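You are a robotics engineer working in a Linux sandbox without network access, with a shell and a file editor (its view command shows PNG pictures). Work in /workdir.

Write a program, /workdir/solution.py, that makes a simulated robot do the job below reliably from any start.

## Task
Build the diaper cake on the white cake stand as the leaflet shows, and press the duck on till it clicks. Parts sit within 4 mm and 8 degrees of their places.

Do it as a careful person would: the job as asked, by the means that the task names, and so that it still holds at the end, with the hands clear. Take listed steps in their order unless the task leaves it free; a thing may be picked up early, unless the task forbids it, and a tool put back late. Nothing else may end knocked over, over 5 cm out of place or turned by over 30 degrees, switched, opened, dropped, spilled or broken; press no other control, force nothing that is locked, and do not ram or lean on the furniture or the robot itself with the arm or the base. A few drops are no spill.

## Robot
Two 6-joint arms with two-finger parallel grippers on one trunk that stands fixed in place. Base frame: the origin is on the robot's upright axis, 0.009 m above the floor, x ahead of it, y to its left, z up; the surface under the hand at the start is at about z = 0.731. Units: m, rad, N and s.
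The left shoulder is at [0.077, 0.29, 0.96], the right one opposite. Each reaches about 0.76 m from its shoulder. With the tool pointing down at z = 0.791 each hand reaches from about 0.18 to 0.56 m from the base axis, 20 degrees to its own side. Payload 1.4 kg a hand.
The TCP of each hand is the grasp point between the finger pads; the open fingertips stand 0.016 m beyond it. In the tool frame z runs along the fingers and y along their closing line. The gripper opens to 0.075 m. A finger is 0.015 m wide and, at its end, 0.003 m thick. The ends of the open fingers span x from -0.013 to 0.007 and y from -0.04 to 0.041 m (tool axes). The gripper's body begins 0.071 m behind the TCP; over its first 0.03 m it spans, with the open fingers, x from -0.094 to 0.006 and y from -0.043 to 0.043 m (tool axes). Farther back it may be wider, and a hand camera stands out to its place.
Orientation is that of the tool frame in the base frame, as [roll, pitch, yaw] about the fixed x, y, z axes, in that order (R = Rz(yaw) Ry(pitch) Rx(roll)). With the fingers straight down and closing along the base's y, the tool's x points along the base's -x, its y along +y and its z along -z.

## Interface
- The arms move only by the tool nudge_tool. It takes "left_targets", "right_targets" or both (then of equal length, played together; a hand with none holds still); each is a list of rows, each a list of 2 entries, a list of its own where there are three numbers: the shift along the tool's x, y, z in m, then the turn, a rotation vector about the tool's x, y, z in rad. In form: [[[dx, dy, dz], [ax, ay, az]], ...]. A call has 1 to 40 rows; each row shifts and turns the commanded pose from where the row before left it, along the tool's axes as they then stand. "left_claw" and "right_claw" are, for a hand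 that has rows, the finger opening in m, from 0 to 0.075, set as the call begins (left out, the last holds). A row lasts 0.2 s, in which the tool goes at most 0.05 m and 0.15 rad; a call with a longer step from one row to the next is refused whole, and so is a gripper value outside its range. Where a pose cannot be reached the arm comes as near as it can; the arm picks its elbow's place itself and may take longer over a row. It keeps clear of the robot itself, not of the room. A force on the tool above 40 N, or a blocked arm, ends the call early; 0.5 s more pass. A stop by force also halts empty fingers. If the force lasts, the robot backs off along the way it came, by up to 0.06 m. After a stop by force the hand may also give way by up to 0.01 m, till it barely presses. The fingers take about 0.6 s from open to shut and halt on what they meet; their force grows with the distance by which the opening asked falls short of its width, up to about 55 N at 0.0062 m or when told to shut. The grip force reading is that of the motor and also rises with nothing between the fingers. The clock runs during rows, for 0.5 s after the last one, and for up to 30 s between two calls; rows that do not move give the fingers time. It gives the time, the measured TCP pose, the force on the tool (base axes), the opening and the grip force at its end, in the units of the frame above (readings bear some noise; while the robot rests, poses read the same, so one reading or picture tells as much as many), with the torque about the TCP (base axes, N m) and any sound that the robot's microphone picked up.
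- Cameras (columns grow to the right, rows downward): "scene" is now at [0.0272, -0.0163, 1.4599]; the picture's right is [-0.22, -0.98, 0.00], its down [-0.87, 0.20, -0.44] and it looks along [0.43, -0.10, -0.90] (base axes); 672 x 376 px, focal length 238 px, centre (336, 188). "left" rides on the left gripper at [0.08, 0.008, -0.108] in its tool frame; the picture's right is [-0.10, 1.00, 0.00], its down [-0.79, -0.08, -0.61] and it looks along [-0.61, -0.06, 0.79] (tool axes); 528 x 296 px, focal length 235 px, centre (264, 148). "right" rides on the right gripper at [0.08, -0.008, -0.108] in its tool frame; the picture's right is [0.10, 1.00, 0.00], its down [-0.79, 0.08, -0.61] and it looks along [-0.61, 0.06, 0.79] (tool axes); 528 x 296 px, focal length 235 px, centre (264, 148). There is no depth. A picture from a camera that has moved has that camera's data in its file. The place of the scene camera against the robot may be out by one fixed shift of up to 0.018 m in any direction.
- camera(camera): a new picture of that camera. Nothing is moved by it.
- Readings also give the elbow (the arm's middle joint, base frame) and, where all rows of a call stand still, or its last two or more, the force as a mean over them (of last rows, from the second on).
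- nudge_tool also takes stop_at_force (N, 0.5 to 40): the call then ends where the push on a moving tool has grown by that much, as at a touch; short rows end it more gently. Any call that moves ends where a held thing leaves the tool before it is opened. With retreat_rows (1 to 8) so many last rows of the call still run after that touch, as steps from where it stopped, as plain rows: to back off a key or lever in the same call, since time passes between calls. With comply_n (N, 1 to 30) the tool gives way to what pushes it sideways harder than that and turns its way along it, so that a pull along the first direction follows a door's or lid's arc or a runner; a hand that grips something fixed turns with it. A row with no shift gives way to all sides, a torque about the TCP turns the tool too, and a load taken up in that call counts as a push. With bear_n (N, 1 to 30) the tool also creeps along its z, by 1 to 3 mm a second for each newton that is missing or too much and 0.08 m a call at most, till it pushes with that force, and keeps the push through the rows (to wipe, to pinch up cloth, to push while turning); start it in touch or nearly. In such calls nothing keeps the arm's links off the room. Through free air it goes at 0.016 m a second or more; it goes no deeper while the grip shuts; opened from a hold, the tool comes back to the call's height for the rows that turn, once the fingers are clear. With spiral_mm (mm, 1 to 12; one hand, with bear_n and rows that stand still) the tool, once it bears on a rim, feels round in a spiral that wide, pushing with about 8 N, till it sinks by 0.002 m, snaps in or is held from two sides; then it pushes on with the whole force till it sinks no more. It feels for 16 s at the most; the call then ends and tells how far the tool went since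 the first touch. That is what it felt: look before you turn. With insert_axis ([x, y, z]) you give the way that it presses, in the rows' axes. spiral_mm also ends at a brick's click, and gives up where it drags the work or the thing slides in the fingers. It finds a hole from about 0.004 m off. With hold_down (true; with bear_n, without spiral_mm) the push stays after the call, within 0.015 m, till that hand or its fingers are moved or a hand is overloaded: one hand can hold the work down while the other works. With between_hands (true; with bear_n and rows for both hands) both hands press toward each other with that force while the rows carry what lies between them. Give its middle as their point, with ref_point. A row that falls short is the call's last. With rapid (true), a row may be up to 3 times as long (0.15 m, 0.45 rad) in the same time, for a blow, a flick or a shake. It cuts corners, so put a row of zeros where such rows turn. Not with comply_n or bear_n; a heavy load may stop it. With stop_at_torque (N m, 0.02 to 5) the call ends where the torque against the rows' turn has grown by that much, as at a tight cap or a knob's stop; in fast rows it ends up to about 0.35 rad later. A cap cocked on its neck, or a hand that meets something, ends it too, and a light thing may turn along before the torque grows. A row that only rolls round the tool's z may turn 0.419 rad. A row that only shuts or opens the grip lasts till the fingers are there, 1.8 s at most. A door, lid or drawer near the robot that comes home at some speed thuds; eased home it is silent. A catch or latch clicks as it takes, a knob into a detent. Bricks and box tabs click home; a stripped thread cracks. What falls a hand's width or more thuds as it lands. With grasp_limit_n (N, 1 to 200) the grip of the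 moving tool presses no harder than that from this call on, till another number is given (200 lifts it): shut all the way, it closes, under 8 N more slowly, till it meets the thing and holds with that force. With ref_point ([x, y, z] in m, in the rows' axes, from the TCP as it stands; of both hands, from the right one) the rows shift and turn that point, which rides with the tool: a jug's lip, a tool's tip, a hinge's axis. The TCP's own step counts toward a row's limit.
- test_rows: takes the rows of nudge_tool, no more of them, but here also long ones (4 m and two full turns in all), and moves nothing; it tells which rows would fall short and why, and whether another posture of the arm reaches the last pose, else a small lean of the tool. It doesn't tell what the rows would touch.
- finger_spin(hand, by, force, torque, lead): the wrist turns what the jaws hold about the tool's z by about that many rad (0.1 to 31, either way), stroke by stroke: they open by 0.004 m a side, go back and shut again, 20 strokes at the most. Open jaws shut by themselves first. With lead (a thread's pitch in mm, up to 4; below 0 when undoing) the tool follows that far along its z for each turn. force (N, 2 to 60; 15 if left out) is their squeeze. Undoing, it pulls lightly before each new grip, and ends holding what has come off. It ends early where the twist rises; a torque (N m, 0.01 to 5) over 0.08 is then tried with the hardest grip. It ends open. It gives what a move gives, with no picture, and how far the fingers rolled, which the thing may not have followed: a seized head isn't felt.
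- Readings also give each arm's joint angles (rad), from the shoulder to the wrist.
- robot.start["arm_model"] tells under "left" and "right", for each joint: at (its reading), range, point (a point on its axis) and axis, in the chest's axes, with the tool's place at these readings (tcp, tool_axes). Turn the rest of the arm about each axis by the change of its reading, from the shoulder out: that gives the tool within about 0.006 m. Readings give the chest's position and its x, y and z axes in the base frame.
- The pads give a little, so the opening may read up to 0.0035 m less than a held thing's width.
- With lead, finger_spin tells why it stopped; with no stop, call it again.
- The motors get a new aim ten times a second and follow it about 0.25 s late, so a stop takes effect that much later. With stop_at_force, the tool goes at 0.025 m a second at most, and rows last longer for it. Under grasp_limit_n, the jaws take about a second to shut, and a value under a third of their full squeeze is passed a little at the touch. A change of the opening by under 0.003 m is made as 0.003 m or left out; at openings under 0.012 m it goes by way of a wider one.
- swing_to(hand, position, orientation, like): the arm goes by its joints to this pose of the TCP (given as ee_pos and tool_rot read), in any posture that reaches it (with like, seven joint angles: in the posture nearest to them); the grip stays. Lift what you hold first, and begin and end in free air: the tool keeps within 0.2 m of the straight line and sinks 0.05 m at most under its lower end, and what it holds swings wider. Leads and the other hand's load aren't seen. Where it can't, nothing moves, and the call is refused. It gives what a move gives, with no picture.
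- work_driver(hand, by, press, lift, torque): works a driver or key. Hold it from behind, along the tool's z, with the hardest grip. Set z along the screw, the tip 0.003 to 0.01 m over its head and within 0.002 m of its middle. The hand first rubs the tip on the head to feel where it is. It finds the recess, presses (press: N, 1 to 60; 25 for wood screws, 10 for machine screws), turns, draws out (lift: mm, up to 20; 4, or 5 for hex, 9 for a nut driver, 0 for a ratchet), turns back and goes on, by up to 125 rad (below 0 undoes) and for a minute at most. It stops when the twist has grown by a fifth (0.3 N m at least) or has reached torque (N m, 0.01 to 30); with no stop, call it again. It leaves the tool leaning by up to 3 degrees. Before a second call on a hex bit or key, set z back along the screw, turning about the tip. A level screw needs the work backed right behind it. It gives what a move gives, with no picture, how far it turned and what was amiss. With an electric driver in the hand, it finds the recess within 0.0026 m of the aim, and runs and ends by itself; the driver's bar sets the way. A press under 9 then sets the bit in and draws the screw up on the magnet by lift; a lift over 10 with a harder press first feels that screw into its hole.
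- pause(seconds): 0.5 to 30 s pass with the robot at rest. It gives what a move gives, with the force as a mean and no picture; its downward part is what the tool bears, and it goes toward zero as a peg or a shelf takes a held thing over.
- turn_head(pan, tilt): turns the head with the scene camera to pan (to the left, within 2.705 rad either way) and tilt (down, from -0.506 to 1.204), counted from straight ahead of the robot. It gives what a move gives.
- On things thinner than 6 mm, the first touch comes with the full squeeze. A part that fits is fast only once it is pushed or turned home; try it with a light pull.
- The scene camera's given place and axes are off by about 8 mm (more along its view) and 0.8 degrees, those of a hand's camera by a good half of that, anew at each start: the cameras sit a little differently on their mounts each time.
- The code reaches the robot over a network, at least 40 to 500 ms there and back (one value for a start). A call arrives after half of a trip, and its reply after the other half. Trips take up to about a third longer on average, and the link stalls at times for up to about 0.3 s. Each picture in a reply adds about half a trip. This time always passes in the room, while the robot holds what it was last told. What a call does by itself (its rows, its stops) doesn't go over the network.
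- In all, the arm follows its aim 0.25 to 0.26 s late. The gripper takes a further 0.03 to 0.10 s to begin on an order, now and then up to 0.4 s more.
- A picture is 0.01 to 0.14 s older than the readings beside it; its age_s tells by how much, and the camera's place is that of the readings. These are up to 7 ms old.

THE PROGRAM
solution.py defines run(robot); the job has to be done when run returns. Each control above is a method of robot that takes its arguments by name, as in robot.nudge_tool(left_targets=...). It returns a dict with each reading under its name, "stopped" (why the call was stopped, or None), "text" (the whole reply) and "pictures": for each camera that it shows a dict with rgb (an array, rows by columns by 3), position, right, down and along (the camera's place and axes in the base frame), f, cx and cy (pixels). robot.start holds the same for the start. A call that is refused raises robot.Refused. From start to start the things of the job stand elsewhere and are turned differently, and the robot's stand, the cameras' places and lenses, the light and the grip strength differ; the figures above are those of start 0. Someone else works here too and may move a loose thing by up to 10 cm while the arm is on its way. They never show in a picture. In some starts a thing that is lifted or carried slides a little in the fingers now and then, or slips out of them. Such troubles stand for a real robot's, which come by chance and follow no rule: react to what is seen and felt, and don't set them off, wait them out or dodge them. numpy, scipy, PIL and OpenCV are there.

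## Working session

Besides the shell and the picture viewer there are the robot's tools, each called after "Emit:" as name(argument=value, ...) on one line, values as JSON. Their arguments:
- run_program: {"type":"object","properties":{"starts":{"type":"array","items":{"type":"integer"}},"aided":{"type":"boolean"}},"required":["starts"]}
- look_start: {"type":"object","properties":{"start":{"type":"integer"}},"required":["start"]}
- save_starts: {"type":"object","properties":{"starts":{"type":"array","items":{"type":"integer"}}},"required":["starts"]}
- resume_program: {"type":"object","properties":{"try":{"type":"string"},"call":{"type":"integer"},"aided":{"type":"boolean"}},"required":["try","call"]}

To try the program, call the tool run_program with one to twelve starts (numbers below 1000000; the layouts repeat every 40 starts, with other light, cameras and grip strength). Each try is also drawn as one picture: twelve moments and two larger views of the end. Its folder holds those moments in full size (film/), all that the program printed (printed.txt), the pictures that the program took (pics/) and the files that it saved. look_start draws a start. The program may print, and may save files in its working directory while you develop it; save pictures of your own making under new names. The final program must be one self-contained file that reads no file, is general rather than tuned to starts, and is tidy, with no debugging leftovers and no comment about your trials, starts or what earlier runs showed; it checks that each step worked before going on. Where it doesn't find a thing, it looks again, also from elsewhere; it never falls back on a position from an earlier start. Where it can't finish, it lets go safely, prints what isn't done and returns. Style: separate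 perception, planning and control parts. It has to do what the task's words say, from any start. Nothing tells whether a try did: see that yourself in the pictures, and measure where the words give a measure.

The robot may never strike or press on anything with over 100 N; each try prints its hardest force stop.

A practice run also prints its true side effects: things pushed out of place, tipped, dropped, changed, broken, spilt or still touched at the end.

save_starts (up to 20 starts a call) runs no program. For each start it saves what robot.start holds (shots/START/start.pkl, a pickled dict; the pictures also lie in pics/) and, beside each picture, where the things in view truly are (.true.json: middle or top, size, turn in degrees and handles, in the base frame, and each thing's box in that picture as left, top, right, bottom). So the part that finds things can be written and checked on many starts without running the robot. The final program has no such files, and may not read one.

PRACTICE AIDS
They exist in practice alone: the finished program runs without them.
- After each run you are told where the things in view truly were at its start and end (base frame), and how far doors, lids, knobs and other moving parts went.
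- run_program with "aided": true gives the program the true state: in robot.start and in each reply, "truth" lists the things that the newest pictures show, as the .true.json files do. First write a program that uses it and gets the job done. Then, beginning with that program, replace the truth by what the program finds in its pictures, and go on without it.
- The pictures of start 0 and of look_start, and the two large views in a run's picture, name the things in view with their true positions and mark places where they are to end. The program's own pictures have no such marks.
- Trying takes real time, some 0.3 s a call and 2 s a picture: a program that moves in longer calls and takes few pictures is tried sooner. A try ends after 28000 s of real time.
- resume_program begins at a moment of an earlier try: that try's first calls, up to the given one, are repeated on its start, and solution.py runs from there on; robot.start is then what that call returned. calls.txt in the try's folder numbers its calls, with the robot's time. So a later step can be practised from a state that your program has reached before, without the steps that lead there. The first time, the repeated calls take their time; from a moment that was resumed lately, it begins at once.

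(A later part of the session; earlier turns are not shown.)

```bash
cd /workdir; mkdir -p v; cat > mont.py <<'E'
import sys,cv2,numpy as np
def mont(ims,cols,out,scale=1):
    h=max(i.shape[0] for i in ims);w=max(i.shape[1] for i in ims)
    rows=(len(ims)+cols-1)//cols
    M=np.zeros((rows*h,cols*w,3),np.uint8)
    for k,i in enumerate(ims):
        M[k//cols*h:k//cols*h+i.shape[0],k%cols*w:k%cols*w+i.shape[1]]=i
    if scale!=1: M=cv2.resize(M,None,fx=scale,fy=scale,interpolation=cv2.INTER_CUBIC if scale>1 else cv2.INTER_AREA)
    cv2.imwrite(out,M)
if __name__=='__main__':
    out,cols,scale=sys.argv[1],int(sys.argv[2]),float(sys.argv[3])
    ims=[]
    for f in sys.argv[4:]:
        i=cv2.imread(f); cv2.putText(i,f[-28:],(3,12),0,0.4,(0,0,255),1); ims.append(i)
    mont(ims,cols,out,scale)
E
python3 mont.py v/a.png 3 1 shots/{2,3,4,5,6,7,8,9,10,11,12,13}/pics/000_scene.png
```

```text
(no output)
```

View /workdir/v/a.png

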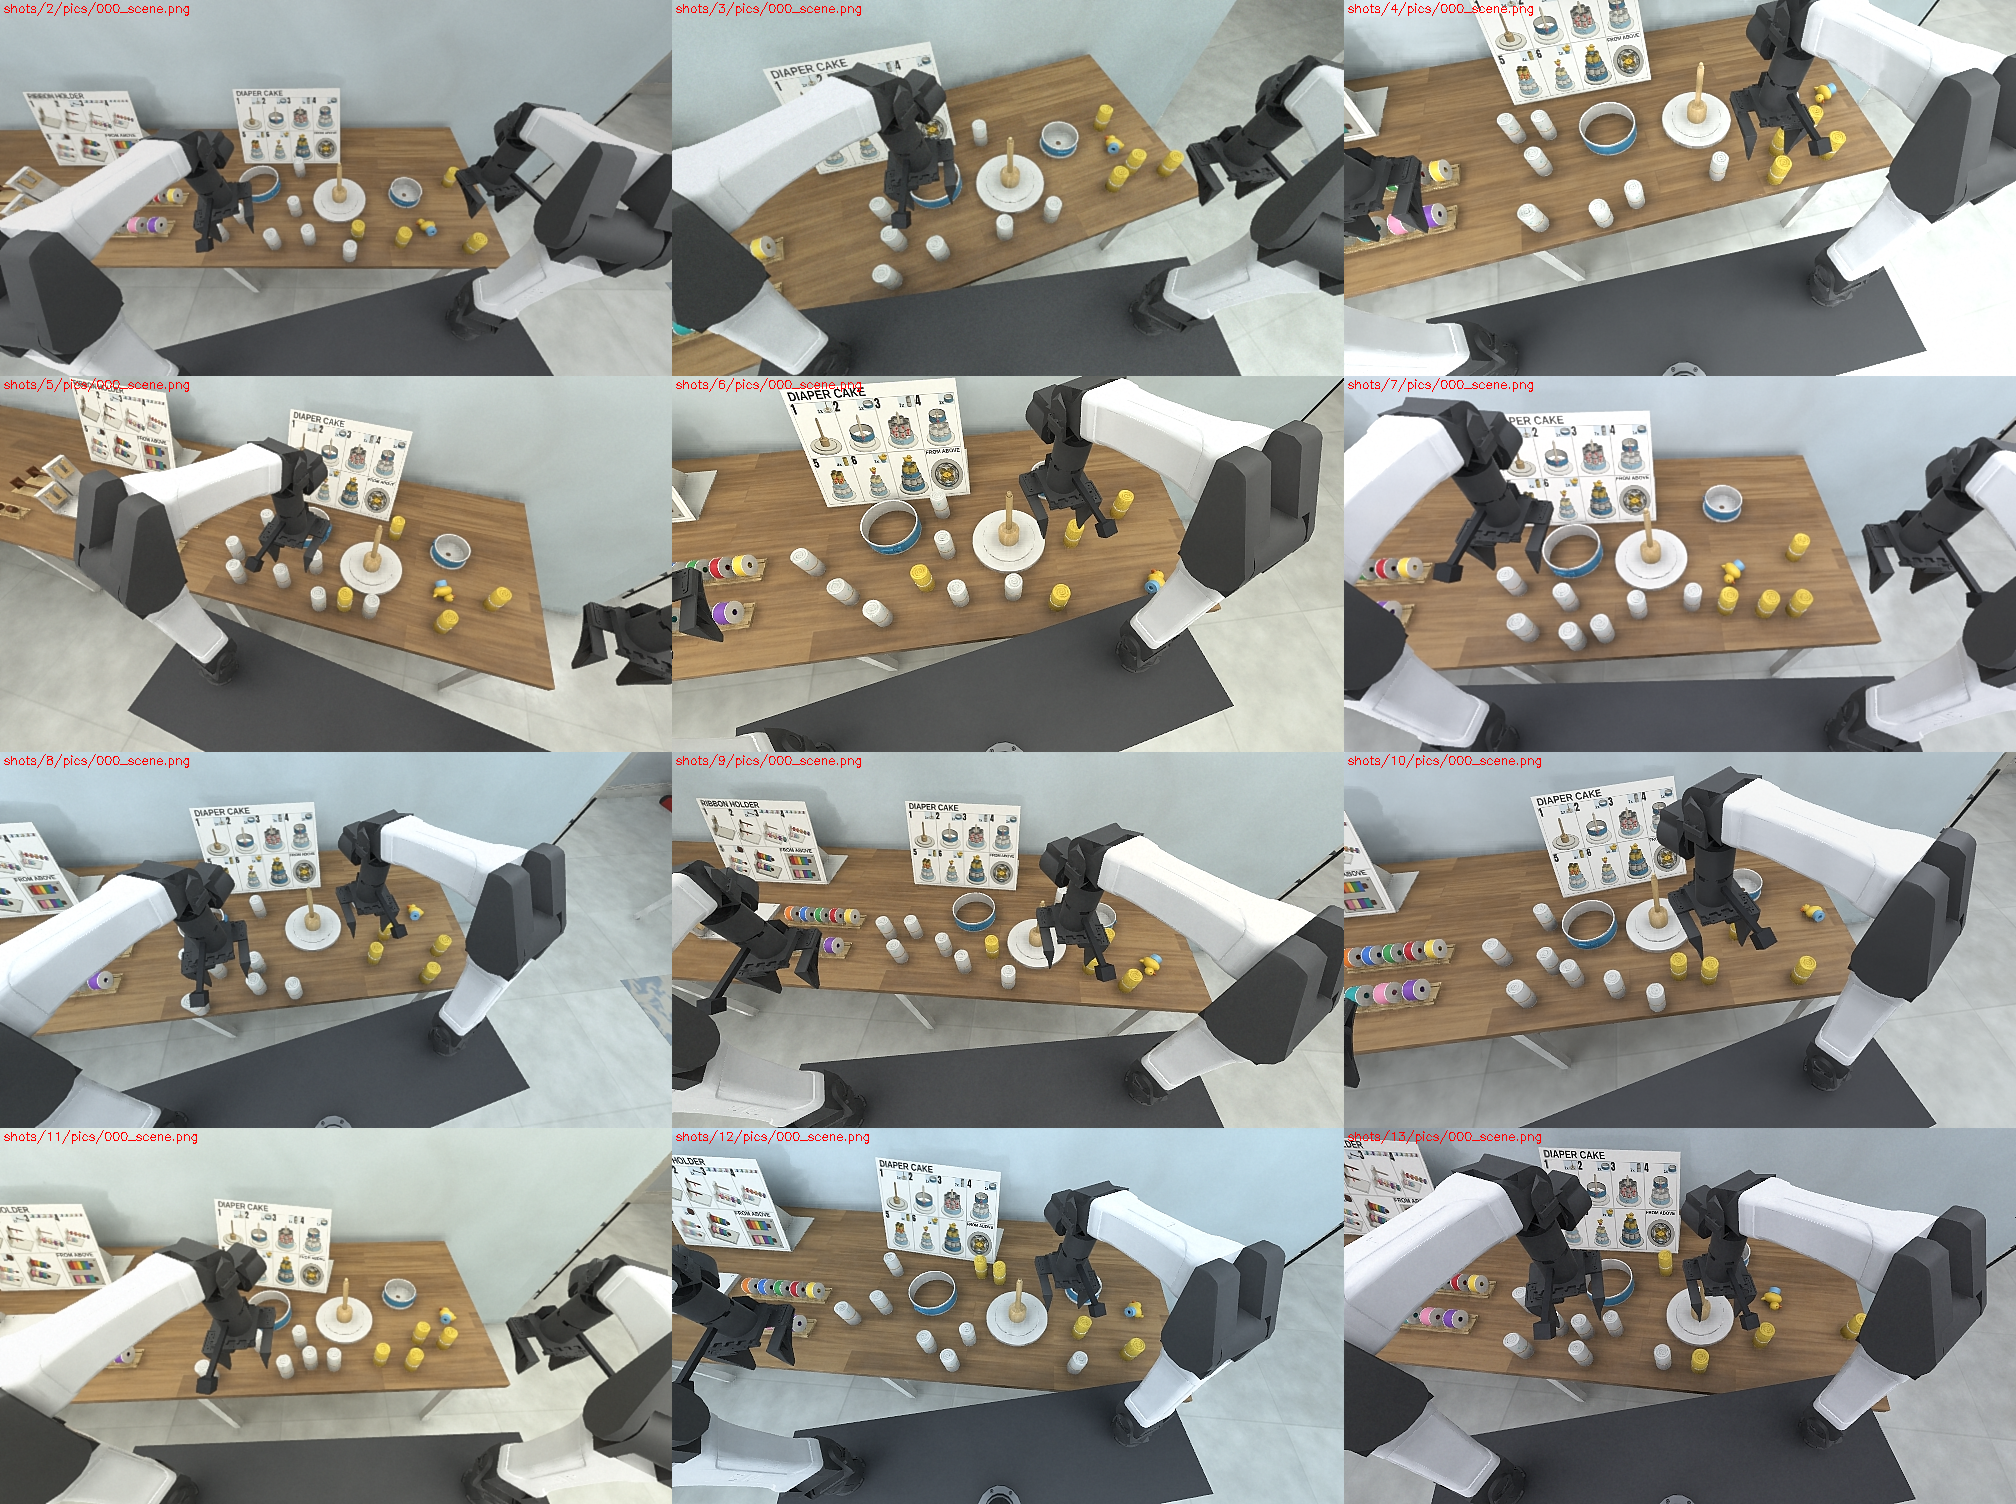

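```bash
cd /workdir; cat > lib0.py <<'E'
import numpy as np, cv2, json, pickle, time
from scipy.spatial.transform import Rotation as Rot
np.set_printoptions(precision=4,suppress=True,linewidth=160)
def rpy(v): return Rot.from_euler('xyz',v).as_matrix()
def rv(v): return Rot.from_rotvec(v).as_matrix()
def logR(R): return Rot.from_matrix(R).as_rotvec()
DOWN=np.diag([-1.,1,-1])
def ori(yaw=0,pitch=0): return rv([0,0,yaw])@rv([0,-pitch,0])@DOWN
class Arm:
    def __init__(s,robot,h):
        s.r=robot;s.h=h;s.last=robot.start
        s.p,s.R=s.meas()
    def meas(s): return np.array(s.last[s.h+'_ee_pos']),rpy(s.last[s.h+'_tool_rot'])
    def go(s,p,R=None,claw=None,step=0.04,hold=0,**kw):
        p=np.array(p,float);R=s.R if R is None else R
        w=logR(s.R.T@R);d=p-s.p
        n=int(max(1,np.ceil(np.linalg.norm(d)/step),np.ceil(np.linalg.norm(w)/0.14)))
        rows=[];Rc=s.R
        for i in range(n):
            rows.append([(Rc.T@d/n).tolist(),(w/n).tolist()]);Rc=Rc@rv(w/n)
        rows+=[[[0,0,0],[0,0,0]]]*hold
        a={s.h+'_targets':rows}
        if claw is not None:a[s.h+'_claw']=claw
        s.last=s.r.nudge_tool(**a,**kw);s.p=p;s.R=R
        pm,Rm=s.meas();L=s.last
        print(s.h,'t',L['time'],'cmd',p,'err mm',(pm-p)*1e3,'deg',np.degrees(logR(Rm@R.T)).round(1),'F',L[s.h+'_contact_force'],'gap',L[s.h+'_finger_gap'],L[s.h+'_grip_force'],L['stopped'],list(L.get('pictures',{})))
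        return L
E
cat lib0.py > solution.py; cat >> solution.py <<'E'
def run(robot):
    L=Arm(robot,'left');R=Arm(robot,'right')
    r=L.go([0.42,0.15,1.0],ori(0,0.3));print(r['text']);print(r.keys())
    r=robot.camera(camera='left');print(r['text']);print(r.keys());print(r.get('truth'))
    L.go([0.55,0.125,0.95],ori(0.1,0.4));robot.camera(camera='left')
    for y in (0.26,0.18,0.1,0.02):
        L.go([0.67-(y-0.135)*0.14,y,0.945],ori(0.1,0.3));robot.camera(camera='left')
    for y in (0.02,0.1,0.18,0.26):
        L.go([0.63-(y-0.135)*0.14,y,0.86],ori(0.1,0.1));robot.camera(camera='left')
    L.go([0.4,0.15,0.95],ori(0,0));robot.camera(camera='left')
    L.go([0.36,0.15,0.85],ori(0,0));robot.camera(camera='left')
    R.go([0.28,-0.32,0.9],ori(0,0));robot.camera(camera='right')
    R.go([0.29,-0.32,0.81],ori(0,0));robot.camera(camera='right')
    R.go([0.29,-0.32,0.9],ori(0,0))
    R.go([0.56,-0.32,0.9],ori(0,0))
    R.go([0.58,-0.32,0.82],ori(0,0));robot.camera(camera='right')
    R.go([0.5,-0.32,0.95],ori(0,0))
    R.go([0.42,-0.2,0.98],ori(1.5,0));robot.camera(camera='right')
    R.go([0.42,-0.12,0.98],ori(1.5,0));robot.camera(camera='right')
    robot.camera(camera='scene')
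E
```

```text
(no output)
```

Emit:
run_program(starts=[0], aided=true)

```text
start 0: the program ran to its end; ended at 36 s after 38 calls; force stops 0; side effects: none; picture: runs/004_start0/film.png
truly, at the start (base frame, m): cake stand middle [0.416, -0.068, 0.836], turned -81.0 degrees; ribbon band middle [0.392, 0.151, 0.754], turned -72.0 degrees; cake tier middle [0.602, -0.319, 0.753], turned -108.0 degrees; diaper roll middle [0.563, 0.052, 0.773], turned 46.0 degrees; diaper roll middle [0.219, -0.057, 0.773], turned 58.0 degrees; diaper roll middle [0.251, 0.181, 0.773], turned 180.0 degrees; diaper roll middle [0.223, 0.286, 0.773], turned 176.0 degrees; diaper roll middle [0.22, 0.025, 0.773], turned -163.0 degrees; diaper roll middle [0.466, 0.333, 0.773], turned -98.0 degrees; diaper roll middle [0.332, 0.39, 0.773], turned -73.0 degrees; terry roll middle [0.379, -0.459, 0.773], turned -146.0 degrees; terry roll middle [0.424, -0.327, 0.773], turned 55.0 degrees; terry roll middle [0.388, -0.564, 0.773], turned -34.0 degrees; terry roll middle [0.287, -0.418, 0.773], turned 24.0 degrees; duck topper middle [0.296, -0.32, 0.747], turned -27.0 degrees; diaper cake leaflet middle [0.726, 0.135, 0.863], turned -82.0 degrees
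truly, at the end (base frame, m): cake stand middle [0.416, -0.068, 0.836], turned -81.0 degrees; ribbon band middle [0.392, 0.151, 0.754], turned -72.0 degrees; cake tier middle [0.602, -0.319, 0.753], turned -108.0 degrees; diaper roll middle [0.563, 0.052, 0.773], turned 46.0 degrees; diaper roll middle [0.219, -0.057, 0.773], turned 58.0 degrees; diaper roll middle [0.251, 0.181, 0.773], turned 180.0 degrees; diaper roll middle [0.223, 0.286, 0.773], turned 176.0 degrees; diaper roll middle [0.22, 0.025, 0.773], turned -163.0 degrees; diaper roll middle [0.466, 0.333, 0.773], turned -98.0 degrees; diaper roll middle [0.332, 0.39, 0.773], turned -73.0 degrees; terry roll middle [0.424, -0.327, 0.773], turned 55.0 degrees; terry roll middle [0.287, -0.418, 0.773], turned 24.0 degrees; duck topper middle [0.296, -0.32, 0.747], turned -27.0 degrees; wide purple spool middle [0.241, 0.563, 0.765], turned 6.0 degrees; narrow yellow spool middle [0.366, 0.569, 0.765], turned 6.0 degrees; wide pink spool middle [0.234, 0.63, 0.765], turned 6.0 degrees
, 0.193, 0.265], 'yaw': -82.0, 'tilt': 0, 'foot_top_z': [0.731, 0.996]}]
left t 3.4 cmd [0.55  0.125 0.95 ] err mm [-2.  -3.5  5.3] deg [-0.8 -0.5 -0.9] F [3.3, -0.7, 1.1] gap 0.0749 0.1 None []
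left t 4.9 cmd [0.6525 0.26   0.945 ] err mm [ -83.6 -109.2   10. ] deg [ 0.1 -5.8  0.2] F [0.2, 1.1, 0.7] gap 0.0749 0.1 None []
left t 6.2 cmd [0.6637 0.18   0.945 ] err mm [-95.  -29.7   9.5] deg [ 0.1 -5.8  0.1] F [-1.8, 0.1, 0.2] gap 0.0749 0.1 None []
left t 7.5 cmd [0.6749 0.1    0.945 ] err mm [-107.    47.8    8.9] deg [ 0.2 -5.7 -0. ] F [-1.6, 1.3, 0.1] gap 0.0749 0.0 None []
left t 8.7 cmd [0.6861 0.02   0.945 ] err mm [-118.9  124.8    6.9] deg [ 0.2 -5.6 -0.2] F [-1.2, 0.7, 0.5] gap 0.0749 0.0 None []
left t 10.5 cmd [0.6461 0.02   0.86  ] err mm [-110.1  122.3    8.6] deg [ 0.2 -5.8 -0.4] F [0.4, -1.0, 0.7] gap 0.0749 0.1 None []
left t 12.2 cmd [0.6349 0.1    0.86  ] err mm [-112.5  123.3   -8.9] deg [ 0.8 -4.   0.2] F [0.5, 0.0, -0.7] gap 0.0749 0.1 None []
left t 14.0 cmd [0.6237 0.18   0.86  ] err mm [-112.9  122.1   -8.2] deg [ 0.6 -3.8  0.2] F [6.3, -0.2, -0.1] gap 0.0749 0.0 None []
left t 15.7 cmd [0.6125 0.26   0.86  ] err mm [-113.8  121.1   -7.7] deg [ 0.5 -3.8  0.2] F [4.0, -0.5, 0.7] gap 0.0749 0.1 None []
left t 18.2 cmd [0.4  0.15 0.95] err mm [-113.9  121.1  -23.3] deg [ 0.1 -5.2 -0.2] F [0.2, 0.9, 0.1] gap 0.0749 0.0 None []
left t 19.9 cmd [0.36 0.15 0.85] err mm [-107.6  121.7  -21.4] deg [ 0.  -5.1 -0.2] F [0.9, 0.0, 2.0] gap 0.0749 0.1 None []
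right t 22.0 cmd [ 0.28 -0.32  0.9 ] err mm [ 1.9 -1.5  3.9] deg [-0.2 -0.7  0.2] F [1.1, -1.0, 2.1] gap 0.0749 0.0 None []
right t 23.7 cmd [ 0.29 -0.32  0.81] err mm [ 0.7 -2.1  3.8] deg [-0.1 -0.6  0.2] F [1.0, -0.4, 2.7] gap 0.0749 0.1 None []
right t 25.3 cmd [ 0.29 -0.32  0.9 ] err mm [-3.2 -1.2 -4.3] deg [0.  0.6 0.2] F [-0.1, 0.1, -2.2] gap 0.0749 0.0 None []
right t 27.5 cmd [ 0.56 -0.32  0.9 ] err mm [-45.3  -2.5   4.4] deg [-0.1 -1.   0.2] F [0.5, -1.0, 0.0] gap 0.0749 0.0 None []
right t 28.9 cmd [ 0.58 -0.32  0.82] err mm [-46.   -1.6   6.2] deg [-0.1 -0.5  0.2] F [0.5, -1.1, 0.8] gap 0.0749 0.2 None []
right t 30.8 cmd [ 0.5  -0.32  0.95] err mm [-41.5   1.5  -3.8] deg [-0.1 -0.1  0.1] F [9.6, -0.8, 1.3] gap 0.0749 0.0 None []
right t 33.7 cmd [ 0.42 -0.2   0.98] err mm [-45.8   0.8  -3.6] deg [-0.1  0.3 -0.7] F [5.6, 1.2, 1.3] gap 0.0749 0.1 None []
right t 35.4 cmd [ 0.42 -0.12  0.98] err mm [-48.1  -1.   -0.9] deg [ 0.4 -0.2  0.3] F [-0.6, -1.2, -1.0] gap 0.0749 0.0 None []
```

```bash
cd /workdir; ls runs/004_start0 runs/004_start0/pics runs/004_start0/film | head -90 | tr '\n' ' '; cut -c1-400 runs/004_start0/printed.txt | head -50; head -8 runs/004_start0/calls.txt | cut -c1-300
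```

```text
runs/004_start0: calls.txt film film.png pics printed.txt solution.py  runs/004_start0/film: 00_0s.png 01_5s.png 02_5s.png 03_10s.png 04_16s.png 05_22s.png 06_22s.png 07_27s.png 08_34s.png 09_36s.png 10_36s.png 11_36s.png  runs/004_start0/pics: 000_left.json 000_left.png 000_right.json 000_right.png 000_scene.json 000_scene.png 002_left.json 002_left.png 004_left.json 004_left.png 006_left.json 006_left.png 009_left.json 009_left.png 011_left.json 011_left.png 013_left.json 013_left.png 016_left.json 016_left.png 018_left.json 018_left.png 020_left.json 020_left.png 023_left.json 023_left.png 025_left.json 025_left.png 027_left.json 027_left.png 030_right.json 030_right.png 032_right.json 032_right.png 037_right.json 037_right.png 041_right.json 041_right.png 043_right.json 043_right.png 044_scene.json 044_scene.png left t 1.5 cmd [0.42 0.15 1.  ] err mm [-3.9 -1.6  1.5] deg [-0.4  0.4 -0.2] F [2.9, -2.6, 2.4] gap 0.0749 0.1 None []
time: 1.5
left_ee_pos: [0.4161, 0.1484, 1.0015]
left_tool_rot: [-3.135, 0.293, 3.14]
left_contact_force: [2.9, -2.6, 2.4]
left_moment: [-0.05, 0.11, 0.06]
left_finger_gap: 0.0749
left_grip_force: 0.1
left_joint angles: [0.407, 0.354, 0.0, 1.309, 1.204, 1.679, 0.389]
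left_elbow: [0.1619, 0.2559, 1.2081]
right_ee_pos: [0.2639, -0.4596, 1.0144]
right_tool_rot: [-3.126, -0.002, 3.138]
right_contact_force: [0.0, 0.9, -0.5]
right_moment: [-0.04, -0.02, 0.0]
right_finger_gap: 0.0749
right_grip_force: 0.2
right_joint angles: [-0.564, 0.087, 0.0, 1.6, 1.449, 1.587, -0.56]
right_elbow: [0.096, -0.3229, 1.2229]
left joints allow a turn about the tool's z of: [2.443, -1.571]
chest position: [-0.0, -0.0, 0.96]
chest axes: [[1.0, 0.0, 0.0], [0.0, 1.0, 0.0], [0.0, 0.0, 1.0]]
head pan, tilt: [-0.22, 1.112]
dict_keys(['stopped', 'text', 'time', 'left_ee_pos', 'left_tool_rot', 'left_contact_force', 'left_moment', 'left_finger_gap', 'left_grip_force', 'left_joint angles', 'left_elbow', 'right_ee_pos', 'right_tool_rot', 'right_contact_force', 'right_moment', 'right_finger_gap', 'right_grip_force', 'right_joint angles', 'right_elbow', "left joints allow a turn about the tool's z of", 'chest position', 'c
taken
dict_keys(['stopped', 'text', 'taken', 'truth', 'pictures'])
[{'name': 'cake stand', 'centre': [0.416, -0.068, 0.836], 'size': [0.2, 0.2, 0.21], 'yaw': -81.0, 'tilt': 0, 'foot_top_z': [0.731, 0.941]}, {'name': 'ribbon band', 'centre': [0.392, 0.151, 0.754], 'size': [0.151, 0.157, 0.046], 'yaw': -72.0, 'tilt': 0, 'foot_top_z': [0.731, 0.777]}, {'name': 'cake tier', 'centre': [0.602, -0.319, 0.753], 'size': [0.12, 0.122, 0.044], 'yaw': -108.0, 'tilt': 0, 'foo
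left t 3.4 cmd [0.55  0.125 0.95 ] err mm [-2.  -3.5  5.3] deg [-0.8 -0.5 -0.9] F [3.3, -0.7, 1.1] gap 0.0749 0.1 None []
left t 4.9 cmd [0.6525 0.26   0.945 ] err mm [ -83.6 -109.2   10. ] deg [ 0.1 -5.8  0.2] F [0.2, 1.1, 0.7] gap 0.0749 0.1 None []
left t 6.2 cmd [0.6637 0.18   0.945 ] err mm [-95.  -29.7   9.5] deg [ 0.1 -5.8  0.1] F [-1.8, 0.1, 0.2] gap 0.0749 0.1 None []
left t 7.5 cmd [0.6749 0.1    0.945 ] err mm [-107.    47.8    8.9] deg [ 0.2 -5.7 -0. ] F [-1.6, 1.3, 0.1] gap 0.0749 0.0 None []
left t 8.7 cmd [0.6861 0.02   0.945 ] err mm [-118.9  124.8    6.9] deg [ 0.2 -5.6 -0.2] F [-1.2, 0.7, 0.5] gap 0.0749 0.0 None []
left t 10.5 cmd [0.6461 0.02   0.86  ] err mm [-110.1  122.3    8.6] deg [ 0.2 -5.8 -0.4] F [0.4, -1.0, 0.7] gap 0.0749 0.1 None []
left t 12.2 cmd [0.6349 0.1    0.86  ] err mm [-112.5  123.3   -8.9] deg [ 0.8 -4.   0.2] F [0.5, 0.0, -0.7] gap 0.0749 0.1 None []
left t 14.0 cmd [0.6237 0.18   0.86  ] err mm [-112.9  122.1   -8.2] deg [ 0.6 -3.8  0.2] F [6.3, -0.2, -0.1] gap 0.0749 0.0 None []
left t 15.7 cmd [0.6125 0.26   0.86  ] err mm [-113.8  121.1   -7.7] deg [ 0.5 -3.8  0.2] F [4.0, -0.5, 0.7] gap 0.0749 0.1 None []
left t 18.2 cmd [0.4  0.15 0.95] err mm [-113.9  121.1  -23.3] deg [ 0.1 -5.2 -0.2] F [0.2, 0.9, 0.1] gap 0.0749 0.0 None []
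left t 19.9 cmd [0.36 0.15 0.85] err mm [-107.6  121.7  -21.4] deg [ 0.  -5.1 -0.2] F [0.9, 0.0, 2.0] gap 0.0749 0.1 None []
right t 22.0 cmd [ 0.28 -0.32  0.9 ] err mm [ 1.9 -1.5  3.9] deg [-0.2 -0.7  0.2] F [1.1, -1.0, 2.1] gap 0.0749 0.0 None []
right t 23.7 cmd [ 0.29 -0.32  0.81] err mm [ 0.7 -2.1  3.8] deg [-0.1 -0.6  0.2] F [1.0, -0.4, 2.7] gap 0.0749 0.1 None []
right t 25.3 cmd [ 0.29 -0.32  0.9 ] err mm [-3.2 -1.2 -4.3] deg [0.  0.6 0.2] F [-0.1, 0.1, -2.2] gap 0.0749 0.0 None []
right t 27.5 cmd [ 0.56 -0.32  0.9 ] err mm [-45.3  -2.5   4.4] deg [-0.1 -1.   0.2] F [0.5, -1.0, 0.0] gap 0.0749 0.0 None []
right t 28.9 cmd [ 0.58 -0.32  0.82] err mm [-46.   -1.6   6.2] deg [-0.1 -0.5  0.2] F [0.5, -1.1, 0.8] gap 0.0749 0.2 None []
right t 30.8 cmd [ 0.5  -0.32  0.95] err mm [-41.5   1.5  -3.8] deg [-0.1 -0.1  0.1] F [9.6, -0.8, 1.3] gap 0.0749 0.0 None []
right t 33.7 cmd [ 0.42 -0.2   0.98] err mm [-45.8   0.8  -3.6] deg [-0.1  0.3 -0.7] F [5.6, 1.2, 1.3] gap 0.0749 0.1 None []
right t 35.4 cmd [ 0.42 -0.12  0.98] err mm [-48.1  -1.   -0.9] deg [ 0.4 -0.2  0.3] F [-0.6, -1.2, -1.0] gap 0.0749 0.0 None []
1 1.5 s nudge_tool
2 1.8 s camera
3 3.4 s nudge_tool
4 3.7 s camera
5 4.9 s nudge_tool
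6 5.2 s camera
7 6.2 s nudge_tool
8 6.4 s camera
```

View /workdir/runs/004_start0/film.png

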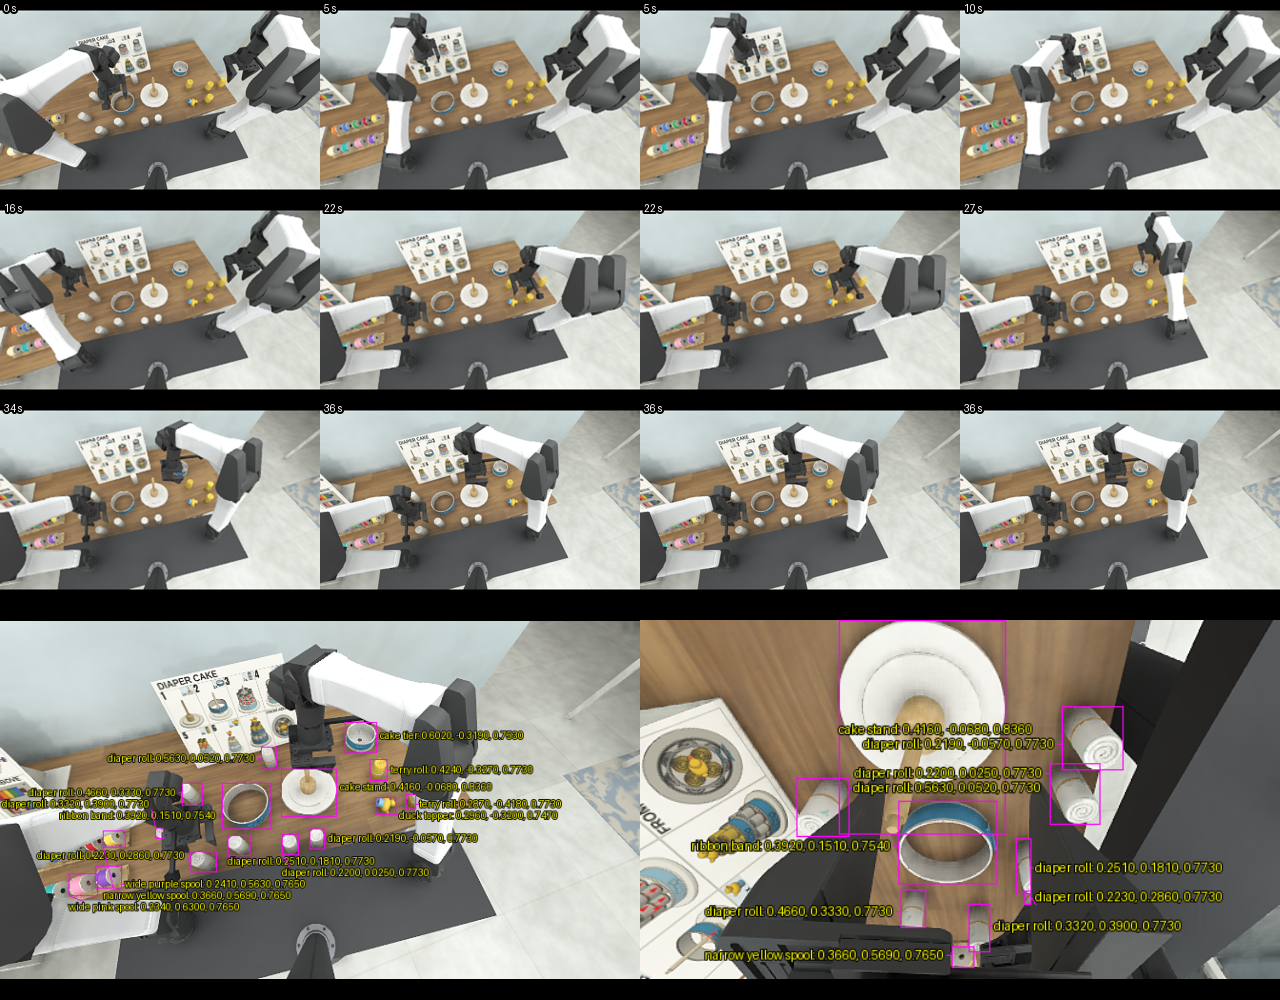

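```bash
cd /workdir; python3 -c "
import cv2,mont
P='runs/004_start0/pics/'
ims=[cv2.imread(P+f+'.png')[::-1,::-1] for f in ['002_left','004_left','006_left','016_left','018_left','020_left']]
mont.mont(ims,2,'v/a.png',1.8)
ims=[cv2.imread(P+f+'.png')[::-1,::-1] for f in ['025_left','027_left','030_right','032_right','037_right','043_right']]
mont.mont(ims,2,'v/b.png',1.8)
"
```

```text
(no output)
```

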